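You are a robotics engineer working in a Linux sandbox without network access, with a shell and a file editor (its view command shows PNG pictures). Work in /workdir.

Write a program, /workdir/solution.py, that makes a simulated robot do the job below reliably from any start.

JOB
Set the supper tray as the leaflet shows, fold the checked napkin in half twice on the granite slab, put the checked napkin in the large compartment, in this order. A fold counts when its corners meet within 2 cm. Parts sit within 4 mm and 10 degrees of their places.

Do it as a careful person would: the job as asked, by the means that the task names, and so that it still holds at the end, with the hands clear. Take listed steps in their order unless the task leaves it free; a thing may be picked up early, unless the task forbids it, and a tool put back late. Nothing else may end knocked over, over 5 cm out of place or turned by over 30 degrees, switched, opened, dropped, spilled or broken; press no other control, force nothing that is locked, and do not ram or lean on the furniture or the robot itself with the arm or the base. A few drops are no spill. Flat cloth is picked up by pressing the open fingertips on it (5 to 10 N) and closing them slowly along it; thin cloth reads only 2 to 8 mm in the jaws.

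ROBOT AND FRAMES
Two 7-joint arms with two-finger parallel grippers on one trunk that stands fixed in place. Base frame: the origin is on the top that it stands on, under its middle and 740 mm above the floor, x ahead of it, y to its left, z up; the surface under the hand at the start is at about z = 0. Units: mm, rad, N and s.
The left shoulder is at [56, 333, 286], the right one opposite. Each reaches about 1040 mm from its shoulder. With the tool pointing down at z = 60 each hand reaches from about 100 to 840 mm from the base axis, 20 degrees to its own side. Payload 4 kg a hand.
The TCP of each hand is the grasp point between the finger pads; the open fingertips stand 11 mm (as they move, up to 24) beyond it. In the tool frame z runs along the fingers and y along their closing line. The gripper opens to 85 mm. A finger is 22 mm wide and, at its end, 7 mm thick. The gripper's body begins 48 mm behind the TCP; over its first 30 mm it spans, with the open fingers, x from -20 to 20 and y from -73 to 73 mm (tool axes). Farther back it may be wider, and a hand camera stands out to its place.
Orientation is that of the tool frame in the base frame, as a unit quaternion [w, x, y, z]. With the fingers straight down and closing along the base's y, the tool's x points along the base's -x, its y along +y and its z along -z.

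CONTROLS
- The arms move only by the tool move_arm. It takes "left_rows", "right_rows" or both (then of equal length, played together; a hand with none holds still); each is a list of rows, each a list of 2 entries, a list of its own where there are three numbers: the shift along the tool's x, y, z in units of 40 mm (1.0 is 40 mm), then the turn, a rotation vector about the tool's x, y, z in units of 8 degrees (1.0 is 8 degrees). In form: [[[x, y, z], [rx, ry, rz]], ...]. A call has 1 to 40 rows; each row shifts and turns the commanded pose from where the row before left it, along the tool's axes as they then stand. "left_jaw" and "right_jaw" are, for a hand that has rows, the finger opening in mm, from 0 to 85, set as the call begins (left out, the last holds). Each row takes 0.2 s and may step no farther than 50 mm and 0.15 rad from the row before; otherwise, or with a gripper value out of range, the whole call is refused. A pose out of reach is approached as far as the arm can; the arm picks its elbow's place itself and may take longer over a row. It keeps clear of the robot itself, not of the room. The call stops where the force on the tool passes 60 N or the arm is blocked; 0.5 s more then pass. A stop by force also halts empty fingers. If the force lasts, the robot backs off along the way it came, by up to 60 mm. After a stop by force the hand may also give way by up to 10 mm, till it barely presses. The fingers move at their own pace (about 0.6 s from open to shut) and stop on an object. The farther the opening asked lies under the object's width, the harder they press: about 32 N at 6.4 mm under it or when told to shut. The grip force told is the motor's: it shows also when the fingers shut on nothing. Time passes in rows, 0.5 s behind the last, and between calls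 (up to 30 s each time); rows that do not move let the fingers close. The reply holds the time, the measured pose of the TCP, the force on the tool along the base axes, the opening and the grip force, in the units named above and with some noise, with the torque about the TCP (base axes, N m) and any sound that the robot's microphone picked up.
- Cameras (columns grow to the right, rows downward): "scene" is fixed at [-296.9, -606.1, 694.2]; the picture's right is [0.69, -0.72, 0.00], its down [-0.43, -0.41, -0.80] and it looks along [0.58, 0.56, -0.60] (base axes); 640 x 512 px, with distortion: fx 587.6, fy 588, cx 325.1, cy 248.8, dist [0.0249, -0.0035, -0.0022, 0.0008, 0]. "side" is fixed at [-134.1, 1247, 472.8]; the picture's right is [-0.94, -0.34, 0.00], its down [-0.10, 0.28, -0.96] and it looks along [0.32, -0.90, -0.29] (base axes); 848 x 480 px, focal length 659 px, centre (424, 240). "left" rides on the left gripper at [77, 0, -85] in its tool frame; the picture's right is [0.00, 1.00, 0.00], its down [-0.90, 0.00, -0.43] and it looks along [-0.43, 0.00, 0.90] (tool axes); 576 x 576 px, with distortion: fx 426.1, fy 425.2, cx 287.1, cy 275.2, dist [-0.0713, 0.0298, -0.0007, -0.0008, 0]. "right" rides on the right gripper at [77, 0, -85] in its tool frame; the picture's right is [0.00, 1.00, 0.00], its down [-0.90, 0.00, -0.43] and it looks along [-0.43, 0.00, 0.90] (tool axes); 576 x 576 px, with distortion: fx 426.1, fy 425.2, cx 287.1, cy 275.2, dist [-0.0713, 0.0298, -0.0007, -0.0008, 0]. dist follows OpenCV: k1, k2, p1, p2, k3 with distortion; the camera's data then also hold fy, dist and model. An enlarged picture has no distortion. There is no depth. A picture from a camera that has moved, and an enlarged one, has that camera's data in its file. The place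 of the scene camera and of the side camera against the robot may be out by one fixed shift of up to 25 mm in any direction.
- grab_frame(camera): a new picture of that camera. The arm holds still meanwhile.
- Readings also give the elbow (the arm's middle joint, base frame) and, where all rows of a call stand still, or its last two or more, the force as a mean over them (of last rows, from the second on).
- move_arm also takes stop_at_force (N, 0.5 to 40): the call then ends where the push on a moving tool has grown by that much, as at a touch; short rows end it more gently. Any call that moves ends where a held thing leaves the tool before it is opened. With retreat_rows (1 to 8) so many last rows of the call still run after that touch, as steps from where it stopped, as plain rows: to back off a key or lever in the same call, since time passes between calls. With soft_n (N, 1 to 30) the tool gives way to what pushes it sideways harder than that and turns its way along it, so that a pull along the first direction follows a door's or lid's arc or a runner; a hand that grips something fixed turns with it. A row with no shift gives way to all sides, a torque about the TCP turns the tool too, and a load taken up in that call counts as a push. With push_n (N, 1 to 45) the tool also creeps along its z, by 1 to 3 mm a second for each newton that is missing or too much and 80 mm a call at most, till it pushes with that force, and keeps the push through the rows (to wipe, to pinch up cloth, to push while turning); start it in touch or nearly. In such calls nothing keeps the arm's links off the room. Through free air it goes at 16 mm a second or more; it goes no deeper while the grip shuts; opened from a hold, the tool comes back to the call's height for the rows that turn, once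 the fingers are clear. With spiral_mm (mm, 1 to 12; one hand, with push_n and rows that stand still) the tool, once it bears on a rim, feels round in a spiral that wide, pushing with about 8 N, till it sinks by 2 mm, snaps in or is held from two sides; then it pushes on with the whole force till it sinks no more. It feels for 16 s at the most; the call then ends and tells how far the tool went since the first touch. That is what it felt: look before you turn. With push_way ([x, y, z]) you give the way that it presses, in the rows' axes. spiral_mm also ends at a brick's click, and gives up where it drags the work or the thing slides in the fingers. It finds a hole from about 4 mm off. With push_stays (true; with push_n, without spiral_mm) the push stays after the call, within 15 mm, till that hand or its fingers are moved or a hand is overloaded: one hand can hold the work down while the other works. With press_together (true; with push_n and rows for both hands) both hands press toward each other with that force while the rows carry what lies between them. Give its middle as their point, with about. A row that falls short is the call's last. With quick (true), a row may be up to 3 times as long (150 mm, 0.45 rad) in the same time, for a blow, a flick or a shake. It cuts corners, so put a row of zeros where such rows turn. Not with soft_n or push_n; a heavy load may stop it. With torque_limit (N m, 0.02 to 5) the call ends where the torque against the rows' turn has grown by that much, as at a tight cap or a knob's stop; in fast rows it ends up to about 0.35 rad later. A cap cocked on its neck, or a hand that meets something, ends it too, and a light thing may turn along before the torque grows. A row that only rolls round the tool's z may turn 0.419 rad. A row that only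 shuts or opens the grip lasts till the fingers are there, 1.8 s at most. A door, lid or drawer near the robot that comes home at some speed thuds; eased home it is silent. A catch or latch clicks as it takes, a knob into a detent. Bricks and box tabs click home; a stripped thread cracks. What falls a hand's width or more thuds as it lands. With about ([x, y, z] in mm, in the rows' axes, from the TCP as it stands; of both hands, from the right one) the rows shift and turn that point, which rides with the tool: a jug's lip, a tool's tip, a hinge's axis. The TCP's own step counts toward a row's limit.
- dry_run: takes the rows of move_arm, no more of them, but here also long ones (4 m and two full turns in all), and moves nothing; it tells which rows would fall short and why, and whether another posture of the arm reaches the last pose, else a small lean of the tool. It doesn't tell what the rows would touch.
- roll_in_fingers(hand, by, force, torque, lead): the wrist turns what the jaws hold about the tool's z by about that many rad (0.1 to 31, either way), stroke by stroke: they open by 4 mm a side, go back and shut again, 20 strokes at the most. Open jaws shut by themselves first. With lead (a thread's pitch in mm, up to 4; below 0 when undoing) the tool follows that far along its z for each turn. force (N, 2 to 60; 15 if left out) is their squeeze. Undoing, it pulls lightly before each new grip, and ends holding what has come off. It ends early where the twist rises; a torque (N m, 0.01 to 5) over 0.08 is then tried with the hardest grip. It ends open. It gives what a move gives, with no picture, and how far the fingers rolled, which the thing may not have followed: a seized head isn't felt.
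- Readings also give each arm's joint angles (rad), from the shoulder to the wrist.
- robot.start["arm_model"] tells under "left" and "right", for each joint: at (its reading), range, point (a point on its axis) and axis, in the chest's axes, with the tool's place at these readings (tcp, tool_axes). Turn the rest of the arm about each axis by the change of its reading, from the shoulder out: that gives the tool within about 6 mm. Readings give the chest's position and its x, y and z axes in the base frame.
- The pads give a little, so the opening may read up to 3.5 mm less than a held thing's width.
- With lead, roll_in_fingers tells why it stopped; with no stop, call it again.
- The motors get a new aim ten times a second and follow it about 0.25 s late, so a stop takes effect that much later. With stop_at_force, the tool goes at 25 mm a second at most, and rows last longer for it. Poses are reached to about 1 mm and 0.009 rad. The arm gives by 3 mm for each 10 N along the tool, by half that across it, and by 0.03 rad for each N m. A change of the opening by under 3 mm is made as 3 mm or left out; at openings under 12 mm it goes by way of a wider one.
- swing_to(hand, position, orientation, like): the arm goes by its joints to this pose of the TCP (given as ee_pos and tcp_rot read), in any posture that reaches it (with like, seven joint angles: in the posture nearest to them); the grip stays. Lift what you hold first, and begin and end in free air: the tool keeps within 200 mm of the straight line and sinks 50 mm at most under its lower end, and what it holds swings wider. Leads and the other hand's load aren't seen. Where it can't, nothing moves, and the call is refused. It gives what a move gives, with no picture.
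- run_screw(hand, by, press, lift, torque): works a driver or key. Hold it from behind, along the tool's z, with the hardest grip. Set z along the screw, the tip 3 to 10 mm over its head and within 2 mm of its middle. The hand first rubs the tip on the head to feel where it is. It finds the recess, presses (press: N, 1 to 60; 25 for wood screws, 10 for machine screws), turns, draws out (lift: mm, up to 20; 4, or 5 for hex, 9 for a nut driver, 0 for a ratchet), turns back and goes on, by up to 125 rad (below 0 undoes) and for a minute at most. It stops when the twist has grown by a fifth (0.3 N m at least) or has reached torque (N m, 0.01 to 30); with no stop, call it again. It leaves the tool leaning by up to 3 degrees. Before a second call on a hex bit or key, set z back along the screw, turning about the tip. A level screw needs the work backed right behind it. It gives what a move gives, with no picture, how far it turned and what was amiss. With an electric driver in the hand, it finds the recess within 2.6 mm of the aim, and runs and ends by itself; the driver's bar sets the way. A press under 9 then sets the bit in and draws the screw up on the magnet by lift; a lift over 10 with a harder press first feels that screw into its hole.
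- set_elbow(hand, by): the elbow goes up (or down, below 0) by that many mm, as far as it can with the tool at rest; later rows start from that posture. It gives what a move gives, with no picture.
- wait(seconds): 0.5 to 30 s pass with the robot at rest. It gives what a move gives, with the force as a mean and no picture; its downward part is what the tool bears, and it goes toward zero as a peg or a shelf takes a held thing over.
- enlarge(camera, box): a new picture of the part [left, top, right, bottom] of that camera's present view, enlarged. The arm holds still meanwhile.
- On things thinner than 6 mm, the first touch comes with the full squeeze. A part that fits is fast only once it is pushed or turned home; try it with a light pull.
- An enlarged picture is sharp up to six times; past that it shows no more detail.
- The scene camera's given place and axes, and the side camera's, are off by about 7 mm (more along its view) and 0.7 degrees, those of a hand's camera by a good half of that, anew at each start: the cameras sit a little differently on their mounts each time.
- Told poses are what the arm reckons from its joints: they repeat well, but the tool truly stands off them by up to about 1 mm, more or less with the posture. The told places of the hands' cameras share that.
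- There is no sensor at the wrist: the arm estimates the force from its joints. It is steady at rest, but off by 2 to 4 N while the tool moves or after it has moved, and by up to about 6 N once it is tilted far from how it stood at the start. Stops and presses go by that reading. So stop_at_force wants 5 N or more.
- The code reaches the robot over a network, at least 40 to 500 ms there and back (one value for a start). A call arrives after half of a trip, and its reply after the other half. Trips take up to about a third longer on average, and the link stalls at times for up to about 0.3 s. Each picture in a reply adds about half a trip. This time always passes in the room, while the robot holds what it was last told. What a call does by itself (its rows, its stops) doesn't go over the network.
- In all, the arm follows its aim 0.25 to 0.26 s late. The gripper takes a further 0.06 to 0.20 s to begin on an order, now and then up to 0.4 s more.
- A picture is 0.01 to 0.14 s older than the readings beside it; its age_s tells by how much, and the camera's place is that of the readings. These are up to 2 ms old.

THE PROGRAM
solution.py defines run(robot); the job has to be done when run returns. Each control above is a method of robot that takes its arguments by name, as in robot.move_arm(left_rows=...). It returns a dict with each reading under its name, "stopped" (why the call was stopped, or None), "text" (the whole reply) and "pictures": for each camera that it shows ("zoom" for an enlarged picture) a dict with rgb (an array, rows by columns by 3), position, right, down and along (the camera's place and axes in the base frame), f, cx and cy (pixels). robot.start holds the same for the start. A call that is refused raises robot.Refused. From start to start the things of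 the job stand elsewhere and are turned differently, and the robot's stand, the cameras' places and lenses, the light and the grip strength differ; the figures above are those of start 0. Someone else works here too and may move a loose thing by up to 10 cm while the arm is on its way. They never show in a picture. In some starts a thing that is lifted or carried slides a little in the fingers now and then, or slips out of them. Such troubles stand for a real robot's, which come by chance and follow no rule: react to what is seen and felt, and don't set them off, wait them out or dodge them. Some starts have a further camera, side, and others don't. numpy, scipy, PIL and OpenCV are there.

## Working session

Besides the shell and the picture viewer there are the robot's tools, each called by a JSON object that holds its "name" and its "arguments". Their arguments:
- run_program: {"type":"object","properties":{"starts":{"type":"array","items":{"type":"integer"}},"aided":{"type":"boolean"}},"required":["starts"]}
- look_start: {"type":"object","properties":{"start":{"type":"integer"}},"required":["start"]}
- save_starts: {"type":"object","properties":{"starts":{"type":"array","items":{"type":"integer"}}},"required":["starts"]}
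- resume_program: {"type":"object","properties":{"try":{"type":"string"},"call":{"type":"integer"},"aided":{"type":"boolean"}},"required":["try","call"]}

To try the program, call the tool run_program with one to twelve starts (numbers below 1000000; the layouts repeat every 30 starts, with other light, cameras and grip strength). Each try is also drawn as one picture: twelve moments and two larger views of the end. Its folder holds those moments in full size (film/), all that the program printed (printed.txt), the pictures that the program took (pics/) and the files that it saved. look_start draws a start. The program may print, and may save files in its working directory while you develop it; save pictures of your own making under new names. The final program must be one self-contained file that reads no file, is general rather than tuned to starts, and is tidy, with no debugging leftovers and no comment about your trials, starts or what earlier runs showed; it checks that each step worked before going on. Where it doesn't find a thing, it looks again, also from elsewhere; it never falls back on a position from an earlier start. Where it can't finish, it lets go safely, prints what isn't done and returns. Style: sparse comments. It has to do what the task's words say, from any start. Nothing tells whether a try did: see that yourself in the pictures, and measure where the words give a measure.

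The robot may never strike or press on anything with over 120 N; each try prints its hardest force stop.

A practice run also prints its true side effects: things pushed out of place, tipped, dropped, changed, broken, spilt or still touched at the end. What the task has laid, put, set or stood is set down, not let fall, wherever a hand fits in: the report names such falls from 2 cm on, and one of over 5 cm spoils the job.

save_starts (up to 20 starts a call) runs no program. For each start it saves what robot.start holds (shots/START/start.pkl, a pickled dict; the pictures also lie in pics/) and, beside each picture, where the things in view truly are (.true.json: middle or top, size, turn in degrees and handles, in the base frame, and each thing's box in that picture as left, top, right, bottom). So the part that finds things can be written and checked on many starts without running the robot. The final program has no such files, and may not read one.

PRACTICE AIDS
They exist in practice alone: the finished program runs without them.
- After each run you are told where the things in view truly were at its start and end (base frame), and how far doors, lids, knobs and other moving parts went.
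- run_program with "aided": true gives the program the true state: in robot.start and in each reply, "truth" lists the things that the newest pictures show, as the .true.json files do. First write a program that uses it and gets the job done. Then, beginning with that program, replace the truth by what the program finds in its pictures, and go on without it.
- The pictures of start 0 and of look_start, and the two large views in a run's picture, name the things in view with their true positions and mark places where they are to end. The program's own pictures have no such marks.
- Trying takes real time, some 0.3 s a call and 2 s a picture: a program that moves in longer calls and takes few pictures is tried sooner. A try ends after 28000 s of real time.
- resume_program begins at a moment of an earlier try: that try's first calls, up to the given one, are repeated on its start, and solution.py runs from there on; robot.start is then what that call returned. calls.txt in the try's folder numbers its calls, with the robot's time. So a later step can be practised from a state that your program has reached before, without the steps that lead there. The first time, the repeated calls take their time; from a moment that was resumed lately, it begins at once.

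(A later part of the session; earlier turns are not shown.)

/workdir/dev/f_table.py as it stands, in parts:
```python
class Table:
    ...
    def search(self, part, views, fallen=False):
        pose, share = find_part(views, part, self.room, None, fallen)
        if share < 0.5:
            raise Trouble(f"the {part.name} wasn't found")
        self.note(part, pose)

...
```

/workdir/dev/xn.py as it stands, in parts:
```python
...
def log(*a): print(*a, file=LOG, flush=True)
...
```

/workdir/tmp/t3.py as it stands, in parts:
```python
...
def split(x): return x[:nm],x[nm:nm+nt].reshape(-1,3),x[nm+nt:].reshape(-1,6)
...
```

{"name": "run_program", "arguments": {"starts": [12960,12963,12961,12992,12994,12996,13033,13025,13029,13073,13062,13057], "aided": true}}

```text
start 12960: the program ran to its end; ended at 290 s after 144 calls; force stops 0; side effects: none; picture: runs/051_start12960/film.png
truly, at the start (base frame, mm): soup cup middle [277.0, 378.0, 34.0], turned -109.0 degrees; soup cup cover middle [344.0, 318.0, 17.0], turned -93.0 degrees; salt pot middle [447.0, 454.0, 27.0], turned 125.0 degrees; pepper pot middle [530.0, 531.0, 27.0], turned -140.0 degrees; relish dish middle [460.0, 334.0, 16.0], turned -91.0 degrees; beech soup spoon middle [193.0, 418.0, 7.0], turned -59.0 degrees; checked napkin middle [371.0, -241.0, 8.0], its own corners [[209.0, -69.0, 9.0], [202.0, -392.0, 9.0], [525.0, -406.0, 9.0], [532.0, -82.0, 9.0]], 100% lying open; granite slab top [371.0, -240.0, 8.0], turned -91.0 degrees; large compartment top [301.0, 161.0, 6.0], turned -91.0 degrees; supper tray middle [357.0, 130.0, 9.0], turned -91.0 degrees; leaflet middle [646.0, 176.0, 133.0], turned -91.0 degrees; empanada middle [422.0, 624.0, 23.0], turned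 -88.0 degrees
truly, at the end (base frame, mm): soup cup middle [277.0, 378.0, 34.0], turned -109.0 degrees; soup cup cover middle [344.0, 318.0, 17.0], turned -93.0 degrees; salt pot middle [447.0, 454.0, 27.0], turned 125.0 degrees; pepper pot middle [530.0, 531.0, 27.0], turned -140.0 degrees; relish dish middle [460.0, 334.0, 16.0], turned -91.0 degrees; beech soup spoon middle [193.0, 418.0, 7.0], turned -59.0 degrees; checked napkin middle [400.0, -359.0, 12.0], its own corners [[476.0, -432.0, 14.0], [468.0, -432.0, 11.0], [470.0, -439.0, 9.0], [476.0, -430.0, 9.0]], 27% lying open; granite slab top [371.0, -240.0, 8.0], turned -91.0 degrees; large compartment top [301.0, 161.0, 6.0], turned -91.0 degrees

start 12963: the program ran to its end; ended at 328 s after 148 calls; force stops 0; side effects: none; picture: runs/051_start12963/film.png
truly, at the start (base frame, mm): soup cup middle [98.0, -72.0, 34.0], turned -141.0 degrees; soup cup cover middle [260.0, -11.0, 17.0], turned -125.0 degrees; salt pot middle [429.0, 120.0, 27.0], turned 133.0 degrees; pepper pot middle [475.0, 150.0, 27.0], turned -144.0 degrees; relish dish middle [401.0, -43.0, 16.0], turned -117.0 degrees; beech soup spoon middle [228.0, 78.0, 7.0], turned -80.0 degrees; checked napkin middle [371.0, -594.0, 8.0], its own corners [[209.0, -422.0, 9.0], [202.0, -746.0, 9.0], [525.0, -759.0, 9.0], [532.0, -436.0, 9.0]], 100% lying open; granite slab top [371.0, -593.0, 8.0], turned -91.0 degrees; large compartment top [301.0, -192.0, 6.0], turned -91.0 degrees; leaflet middle [646.0, -178.0, 133.0], turned -91.0 degrees; supper tray middle [357.0, -223.0, 9.0], turned -91.0 degrees; empanada middle [422.0, 271.0, 23.0], turned -88.0 degrees; empanada middle [340.0, 272.0, 23.0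], turned -97.0 degrees; walnut board middle [340.0, 272.0, 6.0], turned -91.0 degrees
truly, at the end (base frame, mm): soup cup middle [98.0, -72.0, 34.0], turned -141.0 degrees; soup cup cover middle [260.0, -11.0, 17.0], turned -125.0 degrees; salt pot middle [429.0, 120.0, 27.0], turned 133.0 degrees; pepper pot middle [475.0, 150.0, 27.0], turned -144.0 degrees; relish dish middle [401.0, -43.0, 16.0], turned -117.0 degrees; beech soup spoon middle [228.0, 78.0, 7.0], turned -80.0 degrees; checked napkin middle [253.0, -656.0, 12.0], its own corners [[173.0, -583.0, 10.0], [175.0, -579.0, 10.0], [176.0, -580.0, 11.0], [180.0, -585.0, 9.0]], 27% lying open; granite slab top [371.0, -593.0, 8.0], turned -91.0 degrees; large compartment top [301.0, -192.0, 6.0], turned -91.0 degrees; supper tray middle [357.0, -223.0, 9.0], turned -91.0 degrees
truly, parts that move: white pizza box left lid wing turns from 90 (shut) to 0 (open) degrees: 0 at the start, 0 to 0 on the way, 0 at the end; white pizza box back wall turns from 90 (shut) to 0 (open) degrees: -0 at the start, -0 to -0 on the way, -0 at the end; white pizza box lid turns from 90 (shut) to 0 (open) degrees: 0 at the start, 0 to 0 on the way, 0 at the end; white pizza box lid flap turns from 90 (shut) to 0 (open) degrees: 0 at the start, 0 to 0 on the way, 0 at the end; white pizza box right back ear turns from 90 (shut) to 0 (open) degrees: 0 at the start, 0 to 0 on the way, 0 at the end; white pizza box right lid wing turns from 90 (shut) to 0 (open) degrees: 0 at the start, 0 to 0 on the way, 0 at the end

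start 12961: the program ran to its end; ended at 321 s after 147 calls; force stops 0; side effects: none; picture: runs/051_start12961/film.png
truly, at the start (base frame, mm): soup cup middle [119.0, -215.0, 34.0], turned -61.0 degrees; soup cup cover middle [304.0, -238.0, 17.0], turned -103.0 degrees; salt pot middle [503.0, -54.0, 27.0], turned 155.0 degrees; pepper pot middle [505.0, -152.0, 27.0], turned -71.0 degrees; relish dish middle [434.0, -202.0, 16.0], turned -82.0 degrees; beech soup spoon middle [233.0, -122.0, 7.0], turned -121.0 degrees; checked napkin middle [371.0, -806.0, 8.0], its own corners [[209.0, -634.0, 9.0], [202.0, -958.0, 9.0], [525.0, -972.0, 9.0], [532.0, -648.0, 9.0]], 100% lying open; granite slab top [371.0, -806.0, 8.0], turned -91.0 degrees; large compartment top [301.0, -404.0, 6.0], turned -91.0 degrees; leaflet middle [646.0, -390.0, 133.0], turned -91.0 degrees; empanada middle [422.0, 59.0, 23.0], turned -88.0 degrees; supper tray middle [357.0, -435.0, 9.0], turned -91.0 degrees; empanada middle [340.0, 60.0, 23.0], turned -97.0 degrees; walnut board middle [340.0, 60.0, 6.0], turned -91.0 degrees; white pizza box right front ear middle [468.0, 249.0, 2.0], turned to -0.0 degrees (shut 90.0, open 0.0); empanada middle [258.0, 61.0, 23.0], turned -86.0 degrees
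truly, at the end (base frame, mm): soup cup middle [119.0, -215.0, 34.0], turned -61.0 degrees; soup cup cover middle [304.0, -238.0, 17.0], turned -103.0 degrees; salt pot middle [503.0, -54.0, 27.0], turned 155.0 degrees; pepper pot middle [505.0, -152.0, 27.0], turned -71.0 degrees; relish dish middle [434.0, -202.0, 16.0], turned -82.0 degrees; beech soup spoon middle [233.0, -122.0, 7.0], turned -121.0 degrees; checked napkin middle [248.0, -730.0, 12.0], its own corners [[165.0, -661.0, 9.0], [172.0, -656.0, 9.0], [178.0, -653.0, 10.0], [174.0, -655.0, 9.0]], 27% lying open; granite slab top [371.0, -806.0, 8.0], turned -91.0 degrees; large compartment top [301.0, -404.0, 6.0], turned -91.0 degrees; supper tray middle [357.0, -435.0, 9.0], turned -91.0 degrees
truly, parts that move: white pizza box right front ear turns from 90 (shut) to 0 (open) degrees: -0 at the start, -0 to -0 on the way, -0 at the end; white pizza box lid flap turns from 90 (shut) to 0 (open) degrees: 0 at the start, 0 to 0 on the way, 0 at the end; white pizza box left lid wing turns from 90 (shut) to 0 (open) degrees: 0 at the start, 0 to 0 on the way, 0 at the end; white pizza box lid turns from 90 (shut) to 0 (open) degrees: 0 at the start, 0 to 0 on the way, 0 at the end; white pizza box back wall turns from 90 (shut) to 0 (open) degrees: -0 at the start, -0 to -0 on the way, -0 at the end

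start 12992: the program ran to its end; ended at 355 s after 164 calls; force stops 0; side effects: none; picture: runs/051_start12992/film.png
truly, at the start (base frame, mm): soup cup middle [270.0, 428.0, 34.0], turned -118.0 degrees; soup cup cover middle [388.0, 401.0, 17.0], turned -88.0 degrees; salt pot middle [488.0, 572.0, 27.0], turned 119.0 degrees; pepper pot middle [584.0, 579.0, 27.0], turned -162.0 degrees; relish dish middle [500.0, 486.0, 16.0], turned -52.0 degrees; beech soup spoon middle [170.0, 454.0, 7.0], turned -52.0 degrees; checked napkin middle [371.0, -170.0, 8.0], its own corners [[209.0, 2.0, 9.0], [202.0, -322.0, 9.0], [525.0, -335.0, 9.0], [532.0, -12.0, 9.0]], 100% lying open; granite slab top [371.0, -169.0, 8.0], turned -91.0 degrees; large compartment top [301.0, 232.0, 6.0], turned -91.0 degrees; leaflet middle [646.0, 247.0, 133.0], turned -91.0 degrees; supper tray middle [357.0, 201.0, 9.0], turned -91.0 degrees; empanada middle [422.0, 695.0, 23.0], turned -88.0 degrees; empanada middle [340.0, 696.0, 23.0], turned -97.0 degrees; walnut board middle [340.0, 696.0, 6.0], turned -91.0 degrees; empanada middle [258.0, 698.0, 23.0], turned -86.0 degrees
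truly, at the end (base frame, mm): soup cup middle [270.0, 428.0, 34.0], turned -118.0 degrees; soup cup cover middle [388.0, 401.0, 17.0], turned -88.0 degrees; salt pot middle [488.0, 572.0, 27.0], turned 119.0 degrees; pepper pot middle [584.0, 579.0, 27.0], turned -162.0 degrees; relish dish middle [500.0, 486.0, 16.0], turned -52.0 degrees; beech soup spoon middle [170.0, 454.0, 7.0], turned -52.0 degrees; checked napkin middle [409.0, -239.0, 13.0], its own corners [[485.0, -317.0, 10.0], [479.0, -319.0, 10.0], [483.0, -321.0, 9.0], [487.0, -307.0, 9.0]], 27% lying open; granite slab top [371.0, -169.0, 8.0], turned -91.0 degrees; large compartment top [301.0, 232.0, 6.0], turned -91.0 degrees; empanada middle [258.0, 698.0, 23.0], turned -86.0 degrees

start 12994: the program ran to its end; ended at 323 s after 159 calls; force stops 0; side effects: none; picture: runs/051_start12994/film.png
truly, at the start (base frame, mm): soup cup middle [143.0, 6.0, 34.0], turned -72.0 degrees; soup cup cover middle [373.0, -22.0, 17.0], turned -105.0 degrees; salt pot middle [442.0, 121.0, 27.0], turned -176.0 degrees; pepper pot middle [480.0, 65.0, 27.0], turned 71.0 degrees; relish dish middle [505.0, 169.0, 16.0], turned 58.0 degrees; beech soup spoon middle [283.0, 100.0, 7.0], turned -77.0 degrees; checked napkin middle [371.0, -594.0, 8.0], its own corners [[209.0, -422.0, 9.0], [202.0, -746.0, 9.0], [525.0, -759.0, 9.0], [532.0, -436.0, 9.0]], 100% lying open; granite slab top [371.0, -593.0, 8.0], turned -91.0 degrees; large compartment top [301.0, -192.0, 6.0], turned -91.0 degrees; supper tray middle [357.0, -223.0, 9.0], turned -91.0 degrees; leaflet middle [646.0, -178.0, 133.0], turned -91.0 degrees; empanada middle [422.0, 271.0, 23.0], turned -88.0 degrees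; empanada middle [340.0, 272.0, 23.0], turned -97.0 degrees; walnut board middle [340.0, 272.0, 6.0], turned -91.0 degrees
truly, at the end (base frame, mm): soup cup middle [143.0, 6.0, 34.0], turned -72.0 degrees; soup cup cover middle [373.0, -22.0, 17.0], turned -105.0 degrees; salt pot middle [442.0, 121.0, 27.0], turned -176.0 degrees; pepper pot middle [480.0, 65.0, 27.0], turned 71.0 degrees; relish dish middle [505.0, 169.0, 16.0], turned 58.0 degrees; beech soup spoon middle [283.0, 100.0, 7.0], turned -77.0 degrees; checked napkin middle [298.0, -651.0, 11.0], its own corners [[213.0, -571.0, 9.0], [221.0, -573.0, 10.0], [231.0, -572.0, 12.0], [228.0, -579.0, 9.0]], 28% lying open; granite slab top [371.0, -593.0, 8.0], turned -91.0 degrees; large compartment top [301.0, -192.0, 6.0], turned -91.0 degrees; supper tray middle [357.0, -223.0, 9.0], turned -91.0 degrees

start 12996: the program ran to its end; ended at 306 s after 147 calls; force stops 0; side effects: none; picture: runs/051_start12996/film.png
truly, at the start (base frame, mm): soup cup middle [106.0, -219.0, 34.0], turned -32.0 degrees; soup cup cover middle [248.0, -190.0, 17.0], turned -114.0 degrees; salt pot middle [501.0, -48.0, 27.0], turned 130.0 degrees; pepper pot middle [455.0, -117.0, 27.0], turned -36.0 degrees; relish dish middle [396.0, -270.0, 16.0], turned -95.0 degrees; beech soup spoon middle [216.0, -116.0, 7.0], turned -87.0 degrees; checked napkin middle [371.0, -806.0, 8.0], its own corners [[209.0, -634.0, 9.0], [202.0, -958.0, 9.0], [525.0, -972.0, 9.0], [532.0, -648.0, 9.0]], 100% lying open; granite slab top [371.0, -806.0, 8.0], turned -91.0 degrees; large compartment top [301.0, -404.0, 6.0], turned -91.0 degrees; supper tray middle [357.0, -435.0, 9.0], turned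 -91.0 degrees; leaflet middle [646.0, -390.0, 133.0], turned -91.0 degrees; empanada middle [422.0, 59.0, 23.0], turned -88.0 degrees; empanada middle [340.0, 60.0, 23.0], turned -97.0 degrees; walnut board middle [340.0, 60.0, 6.0], turned -91.0 degrees; empanada middle [258.0, 61.0, 23.0], turned -86.0 degrees; white pizza box inner wall middle [352.0, 198.0, 2.0], turned to 0.0 degrees (shut 90.0, open 0.0)
truly, at the end (base frame, mm): soup cup middle [106.0, -219.0, 34.0], turned -32.0 degrees; soup cup cover middle [248.0, -190.0, 17.0], turned -114.0 degrees; salt pot middle [501.0, -48.0, 27.0], turned 130.0 degrees; pepper pot middle [455.0, -117.0, 27.0], turned -36.0 degrees; relish dish middle [396.0, -270.0, 16.0], turned -95.0 degrees; beech soup spoon middle [216.0, -116.0, 7.0], turned -87.0 degrees; checked napkin middle [290.0, -731.0, 13.0], its own corners [[199.0, -666.0, 9.0], [207.0, -659.0, 10.0], [216.0, -657.0, 12.0], [225.0, -660.0, 9.0]], 27% lying open; granite slab top [371.0, -806.0, 8.0], turned -91.0 degrees; large compartment top [301.0, -404.0, 6.0], turned -91.0 degrees; supper tray middle [357.0, -435.0, 9.0], turned -91.0 degrees
truly, parts that move: white pizza box inner wall turns from 90 (shut) to 0 (open) degrees: 0 at the start, 0 to 0 on the way, 0 at the end; white pizza box lid flap turns from 90 (shut) to 0 (open) degrees: 0 at the start, 0 to 0 on the way, 0 at the end; white pizza box left lid wing turns from 90 (shut) to 0 (open) degrees: 0 at the start, 0 to 0 on the way, 0 at the end; white pizza box lid turns from 90 (shut) to 0 (open) degrees: 0 at the start, 0 to 0 on the way, 0 at the end; white pizza box right lid wing turns from 90 (shut) to 0 (open) degrees: 0 at the start, 0 to 0 on the way, 0 at the end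; white pizza box back wall turns from 90 (shut) to 0 (open) degrees: -0 at the start, -0 to -0 on the way, -0 at the end

start 13033: the program ran to its end; ended at 363 s after 176 calls; force stops 0; side effects: none; picture: runs/051_start13033/film.png
truly, at the start (base frame, mm): soup cup middle [270.0, 349.0, 34.0], turned -82.0 degrees; soup cup cover middle [416.0, 380.0, 17.0], turned -92.0 degrees; salt pot middle [472.0, 497.0, 27.0], turned 49.0 degrees; pepper pot middle [510.0, 434.0, 27.0], turned -59.0 degrees; relish dish middle [536.0, 542.0, 16.0], turned -54.0 degrees; beech soup spoon middle [328.0, 483.0, 7.0], turned -88.0 degrees; checked napkin middle [407.0, -205.0, 8.0], its own corners [[244.0, -33.0, 9.0], [237.0, -357.0, 9.0], [560.0, -370.0, 9.0], [567.0, -47.0, 9.0]], 100% lying open; granite slab top [406.0, -205.0, 8.0], turned -91.0 degrees; large compartment top [336.0, 197.0, 6.0], turned -91.0 degrees; empanada middle [457.0, 660.0, 23.0], turned -88.0 degrees; empanada middle [375.0, 661.0, 23.0], turned -97.0 degrees; walnut board middle [375.0, 661.0, 6.0], turned -91.0 degrees; leaflet middle [682.0, 233.0, 133.0], turned -91.0 degrees; supper tray middle [392.0, 166.0, 9.0], turned -91.0 degrees; empanada middle [293.0, 662.0, 23.0], turned -86.0 degrees; white pizza box inner wall middle [387.0, 799.0, 2.0], turned to 0.0 degrees (shut 90.0, open 0.0)
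truly, at the end (base frame, mm): soup cup middle [270.0, 349.0, 34.0], turned -82.0 degrees; soup cup cover middle [416.0, 380.0, 17.0], turned -92.0 degrees; salt pot middle [472.0, 497.0, 27.0], turned 49.0 degrees; pepper pot middle [510.0, 434.0, 27.0], turned -59.0 degrees; relish dish middle [536.0, 542.0, 16.0], turned -54.0 degrees; beech soup spoon middle [328.0, 483.0, 7.0], turned -88.0 degrees; checked napkin middle [432.0, -271.0, 14.0], its own corners [[510.0, -350.0, 9.0], [498.0, -351.0, 10.0], [494.0, -353.0, 10.0], [490.0, -346.0, 9.0]], 26% lying open; granite slab top [406.0, -205.0, 8.0], turned -91.0 degrees; large compartment top [336.0, 197.0, 6.0], turned -91.0 degrees
truly, parts that move: white pizza box inner wall turns from 90 (shut) to 0 (open) degrees: 0 at the start, 0 to 0 on the way, 0 at the end

start 13025: the program ran to its end; ended at 284 s after 134 calls; force stops 0; side effects: none; picture: runs/051_start13025/film.png
truly, at the start (base frame, mm): soup cup middle [110.0, -59.0, 34.0], turned 23.0 degrees; soup cup cover middle [252.0, 16.0, 17.0], turned -70.0 degrees; salt pot middle [445.0, 111.0, 27.0], turned 111.0 degrees; pepper pot middle [484.0, 57.0, 27.0], turned -123.0 degrees; relish dish middle [511.0, 169.0, 16.0], turned 139.0 degrees; beech soup spoon middle [249.0, 84.0, 7.0], turned -122.0 degrees; checked napkin middle [371.0, -594.0, 8.0], its own corners [[209.0, -422.0, 9.0], [202.0, -746.0, 9.0], [525.0, -759.0, 9.0], [532.0, -436.0, 9.0]], 100% lying open; granite slab top [371.0, -593.0, 8.0], turned -91.0 degrees; large compartment top [301.0, -192.0, 6.0], turned -91.0 degrees; leaflet middle [646.0, -178.0, 133.0], turned -91.0 degrees; supper tray middle [357.0, -223.0, 9.0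], turned -91.0 degrees; empanada middle [422.0, 271.0, 23.0], turned -88.0 degrees
truly, at the end (base frame, mm): soup cup middle [110.0, -59.0, 34.0], turned 23.0 degrees; soup cup cover middle [252.0, 16.0, 17.0], turned -70.0 degrees; salt pot middle [445.0, 111.0, 27.0], turned 111.0 degrees; pepper pot middle [484.0, 57.0, 27.0], turned -123.0 degrees; relish dish middle [511.0, 169.0, 16.0], turned 139.0 degrees; beech soup spoon middle [249.0, 84.0, 7.0], turned -122.0 degrees; checked napkin middle [308.0, -650.0, 14.0], its own corners [[203.0, -579.0, 9.0], [206.0, -592.0, 13.0], [223.0, -579.0, 18.0], [299.0, -617.0, 9.0]], 30% lying open; granite slab top [371.0, -593.0, 8.0], turned -91.0 degrees; large compartment top [301.0, -192.0, 6.0], turned -91.0 degrees; white pizza box left back ear middle [241.0, 707.0, 2.0], turned to 0.0 degrees (shut 90.0, open 0.0)
truly, parts that move: white pizza box back wall turns from 90 (shut) to 0 (open) degrees: -0 at the start, -0 to -0 on the way, -0 at the end; white pizza box left back ear turns from 90 (shut) to 0 (open) degrees: 0 at the start, 0 to 0 on the way, 0 at the end; white pizza box lid turns from 90 (shut) to 0 (open) degrees: 0 at the start, 0 to 0 on the way, 0 at the end; white pizza box left lid wing turns from 90 (shut) to 0 (open) degrees: 0 at the start, 0 to 0 on the way, 0 at the end; white pizza box left side turns from 90 (shut) to 0 (open) degrees: 0 at the start, 0 to 0 on the way, 0 at the end; white pizza box right side turns from 90 (shut) to 0 (open) degrees: 0 at the start, 0 to 0 on the way, 0 at the end

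start 13029: the program ran to its end; ended at 300 s after 147 calls; force stops 0; side effects: none; picture: runs/051_start13029/film.png
truly, at the start (base frame, mm): soup cup middle [107.0, -208.0, 34.0], turned 19.0 degrees; soup cup cover middle [346.0, -248.0, 17.0], turned -91.0 degrees; salt pot middle [568.0, -109.0, 27.0], turned 78.0 degrees; pepper pot middle [482.0, -127.0, 27.0], turned -70.0 degrees; relish dish middle [422.0, -176.0, 16.0], turned -74.0 degrees; beech soup spoon middle [200.0, -110.0, 7.0], turned 21.0 degrees; checked napkin middle [371.0, -806.0, 8.0], its own corners [[209.0, -634.0, 9.0], [202.0, -958.0, 9.0], [525.0, -972.0, 9.0], [532.0, -648.0, 9.0]], 100% lying open; granite slab top [371.0, -806.0, 8.0], turned -91.0 degrees; large compartment top [301.0, -404.0, 6.0], turned -91.0 degrees; empanada middle [422.0, 59.0, 23.0], turned -88.0 degrees; leaflet middle [650.0, -391.0, 133.0], turned -91.0 degrees; empanada middle [340.0, 60.0, 23.0], turned -97.0 degrees; walnut board middle [340.0, 60.0, 6.0], turned -91.0 degrees; empanada middle [258.0, 61.0, 23.0], turned -86.0 degrees; supper tray middle [357.0, -435.0, 9.0], turned -91.0 degrees; white pizza box inner wall middle [352.0, 198.0, 2.0], turned to 0.0 degrees (shut 90.0, open 0.0)
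truly, at the end (base frame, mm): soup cup middle [107.0, -208.0, 34.0], turned 19.0 degrees; soup cup cover middle [346.0, -248.0, 17.0], turned -91.0 degrees; salt pot middle [568.0, -109.0, 27.0], turned 78.0 degrees; pepper pot middle [482.0, -127.0, 27.0], turned -70.0 degrees; relish dish middle [422.0, -176.0, 16.0], turned -74.0 degrees; beech soup spoon middle [200.0, -110.0, 7.0], turned 21.0 degrees; checked napkin middle [302.0, -716.0, 11.0], its own corners [[215.0, -644.0, 10.0], [222.0, -643.0, 11.0], [229.0, -641.0, 11.0], [224.0, -653.0, 9.0]], 28% lying open; granite slab top [371.0, -806.0, 8.0], turned -91.0 degrees; large compartment top [301.0, -404.0, 6.0], turned -91.0 degrees; supper tray middle [357.0, -435.0, 9.0], turned -91.0 degrees
truly, parts that move: white pizza box inner wall turns from 90 (shut) to 0 (open) degrees: 0 at the start, 0 to 0 on the way, 0 at the end

start 13073: the program ran to its end; ended at 372 s after 174 calls; force stops 0; side effects: none; picture: runs/051_start13073/film.png
truly, at the start (base frame, mm): soup cup middle [100.0, 68.0, 34.0], turned -82.0 degrees; soup cup cover middle [263.0, 34.0, 17.0], turned -61.0 degrees; salt pot middle [514.0, 137.0, 27.0], turned 87.0 degrees; pepper pot middle [450.0, 173.0, 27.0], turned 61.0 degrees; relish dish middle [419.0, 83.0, 16.0], turned -73.0 degrees; beech soup spoon middle [273.0, 144.0, 7.0], turned -67.0 degrees; checked napkin middle [371.0, -524.0, 8.0], its own corners [[209.0, -352.0, 9.0], [202.0, -675.0, 9.0], [525.0, -689.0, 9.0], [532.0, -365.0, 9.0]], 100% lying open; granite slab top [371.0, -523.0, 8.0], turned -91.0 degrees; large compartment top [301.0, -122.0, 6.0], turned -91.0 degrees; supper tray middle [357.0, -152.0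, 9.0], turned -91.0 degrees; leaflet middle [646.0, -107.0, 133.0], turned -91.0 degrees; empanada middle [340.0, 343.0, 23.0], turned -97.0 degrees; walnut board middle [340.0, 343.0, 6.0], turned -91.0 degrees; empanada middle [258.0, 344.0, 23.0], turned -86.0 degrees
truly, at the end (base frame, mm): soup cup middle [100.0, 68.0, 34.0], turned -82.0 degrees; soup cup cover middle [263.0, 34.0, 17.0], turned -61.0 degrees; salt pot middle [514.0, 137.0, 27.0], turned 87.0 degrees; pepper pot middle [450.0, 173.0, 27.0], turned 61.0 degrees; relish dish middle [419.0, 83.0, 16.0], turned -73.0 degrees; beech soup spoon middle [273.0, 144.0, 7.0], turned -67.0 degrees; checked napkin middle [358.0, -584.0, 13.0], its own corners [[429.0, -665.0, 11.0], [422.0, -662.0, 10.0], [420.0, -664.0, 10.0], [427.0, -663.0, 9.0]], 26% lying open; granite slab top [371.0, -523.0, 8.0], turned -91.0 degrees; large compartment top [301.0, -122.0, 6.0], turned -91.0 degrees
truly, parts that move: white pizza box left side turns from 90 (shut) to 0 (open) degrees: 0 at the start, 0 to 0 on the way, 0 at the end

start 13062: the program ran to its end; ended at 243 s after 114 calls; force stops 0; side effects: none; picture: runs/051_start13062/film.png
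truly, at the start (base frame, mm): soup cup middle [121.0, -45.0, 34.0], turned -26.0 degrees; soup cup cover middle [259.0, -2.0, 17.0], turned -118.0 degrees; salt pot middle [594.0, 133.0, 27.0], turned -79.0 degrees; pepper pot middle [515.0, 101.0, 27.0], turned 33.0 degrees; relish dish middle [453.0, -16.0, 16.0], turned -111.0 degrees; beech soup spoon middle [292.0, 63.0, 7.0], turned -116.0 degrees; checked napkin middle [371.0, -594.0, 8.0], its own corners [[209.0, -422.0, 9.0], [202.0, -746.0, 9.0], [525.0, -759.0, 9.0], [532.0, -436.0, 9.0]], 100% lying open; granite slab top [371.0, -593.0, 8.0], turned -91.0 degrees; large compartment top [301.0, -192.0, 6.0], turned -91.0 degrees; supper tray middle [357.0, -223.0, 9.0], turned -91.0 degrees; leaflet middle [646.0, -178.0, 133.0], turned -91.0 degrees; empanada middle [422.0, 271.0, 23.0], turned -88.0 degrees; walnut board middle [340.0, 272.0, 6.0], turned -91.0 degrees; empanada middle [258.0, 273.0, 23.0], turned -86.0 degrees
truly, at the end (base frame, mm): soup cup middle [121.0, -45.0, 34.0], turned -26.0 degrees; soup cup cover middle [259.0, -2.0, 17.0], turned -118.0 degrees; salt pot middle [594.0, 133.0, 27.0], turned -79.0 degrees; pepper pot middle [515.0, 101.0, 27.0], turned 33.0 degrees; relish dish middle [453.0, -16.0, 16.0], turned -111.0 degrees; beech soup spoon middle [292.0, 63.0, 7.0], turned -116.0 degrees; checked napkin middle [308.0, -659.0, 16.0], its own corners [[226.0, -581.0, 15.0], [222.0, -583.0, 15.0], [230.0, -574.0, 17.0], [273.0, -612.0, 9.0]], 29% lying open; granite slab top [371.0, -593.0, 8.0], turned -91.0 degrees; large compartment top [301.0, -192.0, 6.0], turned -91.0 degrees; supper tray middle [357.0, -223.0, 9.0], turned -91.0 degrees
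truly, parts that move: white pizza box left back ear turns from 90 (shut) to 0 (open) degrees: 0 at the start, 0 to 0 on the way, 0 at the end

start 13057: the program ran to its end; ended at 365 s after 178 calls; force stops 0; side effects: none; picture: runs/051_start13057/film.png
truly, at the start (base frame, mm): soup cup middle [195.0, 393.0, 34.0], turned -91.0 degrees; soup cup cover middle [359.0, 448.0, 17.0], turned -61.0 degrees; salt pot middle [471.0, 526.0, 27.0], turned -104.0 degrees; pepper pot middle [545.0, 609.0, 27.0], turned -119.0 degrees; relish dish middle [511.0, 457.0, 16.0], turned -95.0 degrees; beech soup spoon middle [264.0, 553.0, 7.0], turned -97.0 degrees; checked napkin middle [407.0, -135.0, 8.0], its own corners [[244.0, 37.0, 9.0], [237.0, -286.0, 9.0], [560.0, -300.0, 9.0], [567.0, 24.0, 9.0]], 100% lying open; granite slab top [406.0, -134.0, 8.0], turned -91.0 degrees; large compartment top [336.0, 267.0, 6.0], turned -91.0 degrees; leaflet middle [682.0, 282.0, 133.0], turned -91.0 degrees; empanada middle [457.0, 730.0, 23.0], turned -88.0 degrees; empanada middle [375.0, 732.0, 23.0], turned -97.0 degrees; walnut board middle [375.0, 732.0, 6.0], turned -91.0 degrees; supper tray middle [392.0, 236.0, 9.0], turned -91.0 degrees; empanada middle [293.0, 733.0, 23.0], turned -86.0 degrees
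truly, at the end (base frame, mm): soup cup middle [195.0, 393.0, 34.0], turned -91.0 degrees; soup cup cover middle [359.0, 448.0, 17.0], turned -61.0 degrees; salt pot middle [471.0, 526.0, 27.0], turned -104.0 degrees; pepper pot middle [545.0, 609.0, 27.0], turned -119.0 degrees; relish dish middle [511.0, 457.0, 16.0], turned -95.0 degrees; beech soup spoon middle [264.0, 553.0, 7.0], turned -97.0 degrees; checked napkin middle [428.0, -187.0, 18.0], its own corners [[495.0, -282.0, 9.0], [488.0, -285.0, 9.0], [482.0, -288.0, 9.0], [512.0, -156.0, 10.0]], 26% lying open; granite slab top [406.0, -134.0, 8.0], turned -91.0 degrees; large compartment top [336.0, 267.0, 6.0], turned -91.0 degrees
```

```bash
cd /workdir; cat > tmp/tr.py <<'E'
import sys, glob, re
for d in sorted(glob.glob(f'/workdir/runs/{sys.argv[1]}_*')):
    out = ''
    for l in open(d + '/log.txt'):
        if not l.startswith('LOC'): continue
        l = l[4:].strip().replace(', ', ',').replace("'", '').replace(': ', ':'); w = l.split()
        if w[0] == 'variant': out += ('\n   ' if '{' in l else d[-5:] + ' ') + w[1] + ' '
        elif w[0] in ('one', 'two'): out += l.split(' {')[0] + ' | '
        elif w[0] == 'shut2': out += re.search(r'gap:([\d.]+)', l).group(1) + ' | '
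        elif w[0] == 'before3': out += 'j' + re.search(r'jut:(\S+\])', l).group(1) + ' '
        elif w[0] == 'shut3': out += 'g' + re.search(r'gap:([\d.]+)', l).group(1) + ' '
        elif w[0] in ('up', 'mid', 'held3') and 'sp' in w: out += w[w.index('sp') + 1] + ' '
        elif w[0] == 'end': out += '| ' + l.split(' {')[0] + ' ' + re.search(r'size:(\S+\])', l).group(1)
        elif w[0] in ('trouble', 'dbg'): out += l[:80] + ' '
    print(out)
E
python tmp/tr.py 051; python tmp/tagm.py 051 10 160 'two,end'
```

```text
12960 0 one [-4,8] [-2,7] t26 | 2.1 | two [-5,5] [1,1] [-6,-2] sp 8 t29 | 
   {L:0,g3:70} j[5,10,9,2] g3.2 12 16 34 17 9 6 | end [3,-4] [-3,-2] [4,1] sp 8 t30 [157,159]
   {L:1,g3:70} j[10,17,14,9] g3.2 22 15 17 10 12 16 7 | end [3,-4] [-1,-2] [9,0] sp 10 t28 [157,158]
   {L:1,g3:55} j[9,13,12,3] g2.3 trouble missed | end [2,-5] [-2,-1] [8,-2] sp 10 t26 [159,157]
   {L:2,g3:62} j[11,15,13,5] g2.3 trouble missed | end [0,-8] [-7,-6] [2,0] sp 11 t28 [158,157]
12961 1 one [1,8] [3,5] t24 | 2.0 | two [-1,-1] [4,-7] [-4,-3] sp 9 t63 | 
   {L:0,g3:70} j[12,16,10,9] g2.7 25 36 55 21 11 7 | end [-2,-2] [-7,2] [2,-2] sp 10 t40 [160,159]
   {L:1,g3:70} j[12,17,10,9] g2.3 trouble missed | end [-4,-3] [-9,-2] [-1,-2] sp 9 t37 [159,158]
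   {L:1,g3:55} j[19,24,16,17] g2.7 17 11 12 10 8 9 6 | end [-4,-3] [-8,-1] [2,-3] sp 10 t36 [160,159]
   {L:2,g3:62} j[16,20,12,9] g2.0 trouble missed | end [-6,-3] [-13,-8] [-4,-2] sp 15 t35 [159,160]
12963 3 one [1,7] [4,6] t25 | 2.3 | two [1,-7] [-4,-9] [-11,-3] sp 13 t43 | 
   {L:0,g3:70} j[18,13,18,6] g2.1 trouble missed | end [-1,4] [1,2] [9,-1] sp 11 t42 [158,160]
   {L:1,g3:70} j[19,17,18,9] g2.1 trouble missed | end [-1,3] [-1,0] [7,-3] sp 10 t42 [157,159]
   {L:1,g3:55} j[19,19,18,11] g2.3 trouble missed | end [-2,1] [-2,-2] [5,-6] sp 10 t42 [158,160]
   {L:2,g3:62} j[17,17,16,10] g2.3 trouble missed | end [-1,1] [-3,-3] [4,-5] sp 8 t42 [158,160]
12992 2 one [-2,5] [2,5] t26 | 2.1 | two [-2,5] [2,-1] [-5,-2] sp 8 t29 | 
   {L:1,g3:70} j[3,7,5,-1] g2.8 53 65 71 55 14 7 7 | end [1,-5] [-2,-1] [7,0] sp 9 t32 [158,160]
   {L:1,g3:55} j[7,10,8,1] g3.2 14 13 13 8 11 9 7 | end [0,-5] [-2,-2] [8,1] sp 10 t36 [161,157]
   {L:2,g3:62} j[11,13,10,3] g2.8 25 28 40 26 19 9 9 | end [1,-6] [-2,-2] [11,2] sp 14 t27 [161,157]
   {L:0,g3:70} j[13,15,13,2] g2.8 25 29 47 37 9 8 | end [-2,-6] [-4,-2] [10,2] sp 15 t29 [159,162]
12994 4 one [-2,3] [12,0] t27 | 2.0 | two [4,1] [5,-5] [3,7] sp 12 t37 | 
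   {L:1,g3:70} j[19,20,15,17] g2.8 17 17 17 18 18 17 17 | end [-5,-3] [-9,0] [-3,-14] sp 15 t34 [157,160]
   {L:1,g3:55} j[21,24,15,18] g2.8 21 19 20 18 18 20 20 | end [-10,-3] [-14,0] [-6,-13] sp 15 t31 [161,158]
   {L:2,g3:62} j[17,20,8,14] g2.8 16 14 14 18 19 23 19 | end [-11,-3] [-19,-2] [-4,-10] sp 19 t29 [163,157]
   {L:0,g3:70} j[17,25,6,11] g2.8 23 19 37 40 16 16 | end [-10,-1] [-18,1] [-3,-7] sp 18 t29 [157,163]
12996 6 one [0,5] [7,3] t27 | 2.1 | two [0,-2] [7,-3] [1,6] sp 11 t34 | 
   {L:1,g3:70} j[15,22,14,16] g2.9 27 24 53 38 14 11 10 | end [-2,2] [-9,0] [0,-9] sp 13 t35 [158,160]
   {L:1,g3:55} j[15,23,14,14] g2.9 18 21 18 16 15 16 14 | end [-4,1] [-10,-1] [3,-9] sp 15 t35 [161,157]
   {L:2,g3:62} j[17,23,13,11] g2.3 trouble missed | end [-5,1] [-13,-3] [0,-6] sp 13 t34 [157,159]
   {L:0,g3:70} j[21,28,15,15] g3.1 57 39 36 27 29 23 | end [-9,-2] [-17,-9] [9,-3] sp 27 t33 [157,164]
13025 5 one [-2,6] [5,3] t26 | 2.0 | two [5,2] [3,-10] [-2,-4] sp 12 t36 | 
   {L:1,g3:55} j[16,14,11,8] g2.7 13 15 13 13 14 15 12 | end [-7,-4] [-7,8] [5,4] sp 14 t36 [164,159]
   {L:2,g3:62} j[18,16,10,4] g2.3 trouble missed | end [-8,-3] [-10,5] [4,5] sp 14 t35 [161,162]
   {L:0,g3:70} j[19,19,11,6] g3.5 103 117 78 58 81 91 | end [-17,-13] [-20,0] [76,-37] sp 103 t38 [152,196]
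13029 9 one [-1,2] [10,0] t27 | 1.9 | two [3,1] [8,0] [7,12] sp 14 t34 | 
   {L:1,g3:55} j[17,23,15,21] g2.9 19 20 19 19 21 20 21 | end [-2,-1] [-9,-3] [-2,-16] sp 16 t34 [160,161]
   {L:2,g3:62} j[17,23,14,17] g2.9 21 15 15 19 16 16 18 | end [-4,-1] [-13,-5] [-3,-14] sp 14 t30 [160,161]
   {L:0,g3:70} j[17,26,12,17] g2.9 19 17 16 17 18 20 | end [-6,-1] [-15,-4] [-6,-14] sp 16 t28 [161,160]
   {L:1,g3:70} j[15,25,10,16] g2.9 15 17 15 17 21 20 17 | end [-7,-2] [-14,-3] [-5,-12] sp 14 t27 [159,160]
13033 13 one [-6,5] [3,2] t26 | 2.0 | two [0,7] [2,7] [-2,9] sp 9 t32 | 
   {L:1,g3:55} j[13,15,12,11] g3.3 18 20 18 21 17 17 14 | end [0,-9] [-2,-10] [2,-11] sp 11 t38 [157,157]
   {L:2,g3:62} j[18,19,18,15] g3.3 25 19 22 20 15 16 17 | end [0,-10] [-2,-12] [4,-13] sp 14 t47 [160,147]
   {L:0,g3:70} j[16,18,15,12] g3.3 20 19 18 19 20 22 | end [-2,-11] [-4,-14] [2,-19] sp 19 t43 [154,159]
   {L:1,g3:70} j[15,17,14,10] g2.6 21 21 22 42 31 24 24 | end [-1,-12] [-3,-16] [4,-20] sp 20 t40 [153,157]
13057 7 one [0,8] [-1,7] t26 | 1.9 | two [-5,2] [-1,2] [-12,-4] sp 13 t31 | 
   {L:2,g3:62} j[6,9,10,-2] g2.8 15 22 31 22 5 7 7 | end [2,-3] [0,-4] [11,1] sp 12 t40 [160,155]
   {L:0,g3:70} j[14,17,16,6] g3.1 20 20 25 18 7 7 | end [2,-4] [2,-6] [16,-1] sp 16 t36 [155,161]
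   {L:1,g3:70} j[15,15,17,2] g2.8 74 62 69 39 26 10 14 | end [-1,-5] [-1,-9] [14,-6] sp 15 t34 [156,160]
   {L:1,g3:55} j[15,14,15,0] g2.8 94 58 27 77 111 115 120 | end [-3,-7] [-6,-13] [126,15] sp 135 t42 [176,146]
13062 12 one [-1,6] [5,3] t26 | 2.0 | two [0,1] [5,-4] [-1,2] sp 8 t51 | 
   {L:2,g3:62} j[12,17,12,12] g2.8 19 21 19 22 15 11 9 | end [0,-2] [-5,2] [4,-4] sp 11 t41 [160,161]
   {L:0,g3:70} j[18,22,18,14] g11.6 g2.8 104 124 81 42 50 55 | end [-8,-9] [-4,-7] [44,-37] sp 59 t37 [159,184]
13073 23 one [-4,8] [-5,8] t25 | 1.9 | two [-6,5] [0,4] [-8,-2] sp 10 t30 | 
   {L:2,g3:62} j[3,8,7,-2] g2.9 22 27 40 23 14 13 11 | end [4,-5] [-1,-7] [7,0] sp 11 t37 [157,159]
   {L:0,g3:70} j[12,18,16,9] g2.9 12 18 26 30 9 10 | end [4,-6] [2,-8] [7,-1] sp 9 t37 [156,157]
   {L:1,g3:70} j[12,14,16,9] g2.9 14 13 15 10 13 11 11 | end [2,-7] [1,-9] [5,-1] sp 9 t30 [157,154]
   {L:1,g3:55} j[13,14,15,11] g2.9 11 11 11 10 13 10 11 | end [3,-7] [1,-9] [2,-2] sp 9 t28 [156,158]
```

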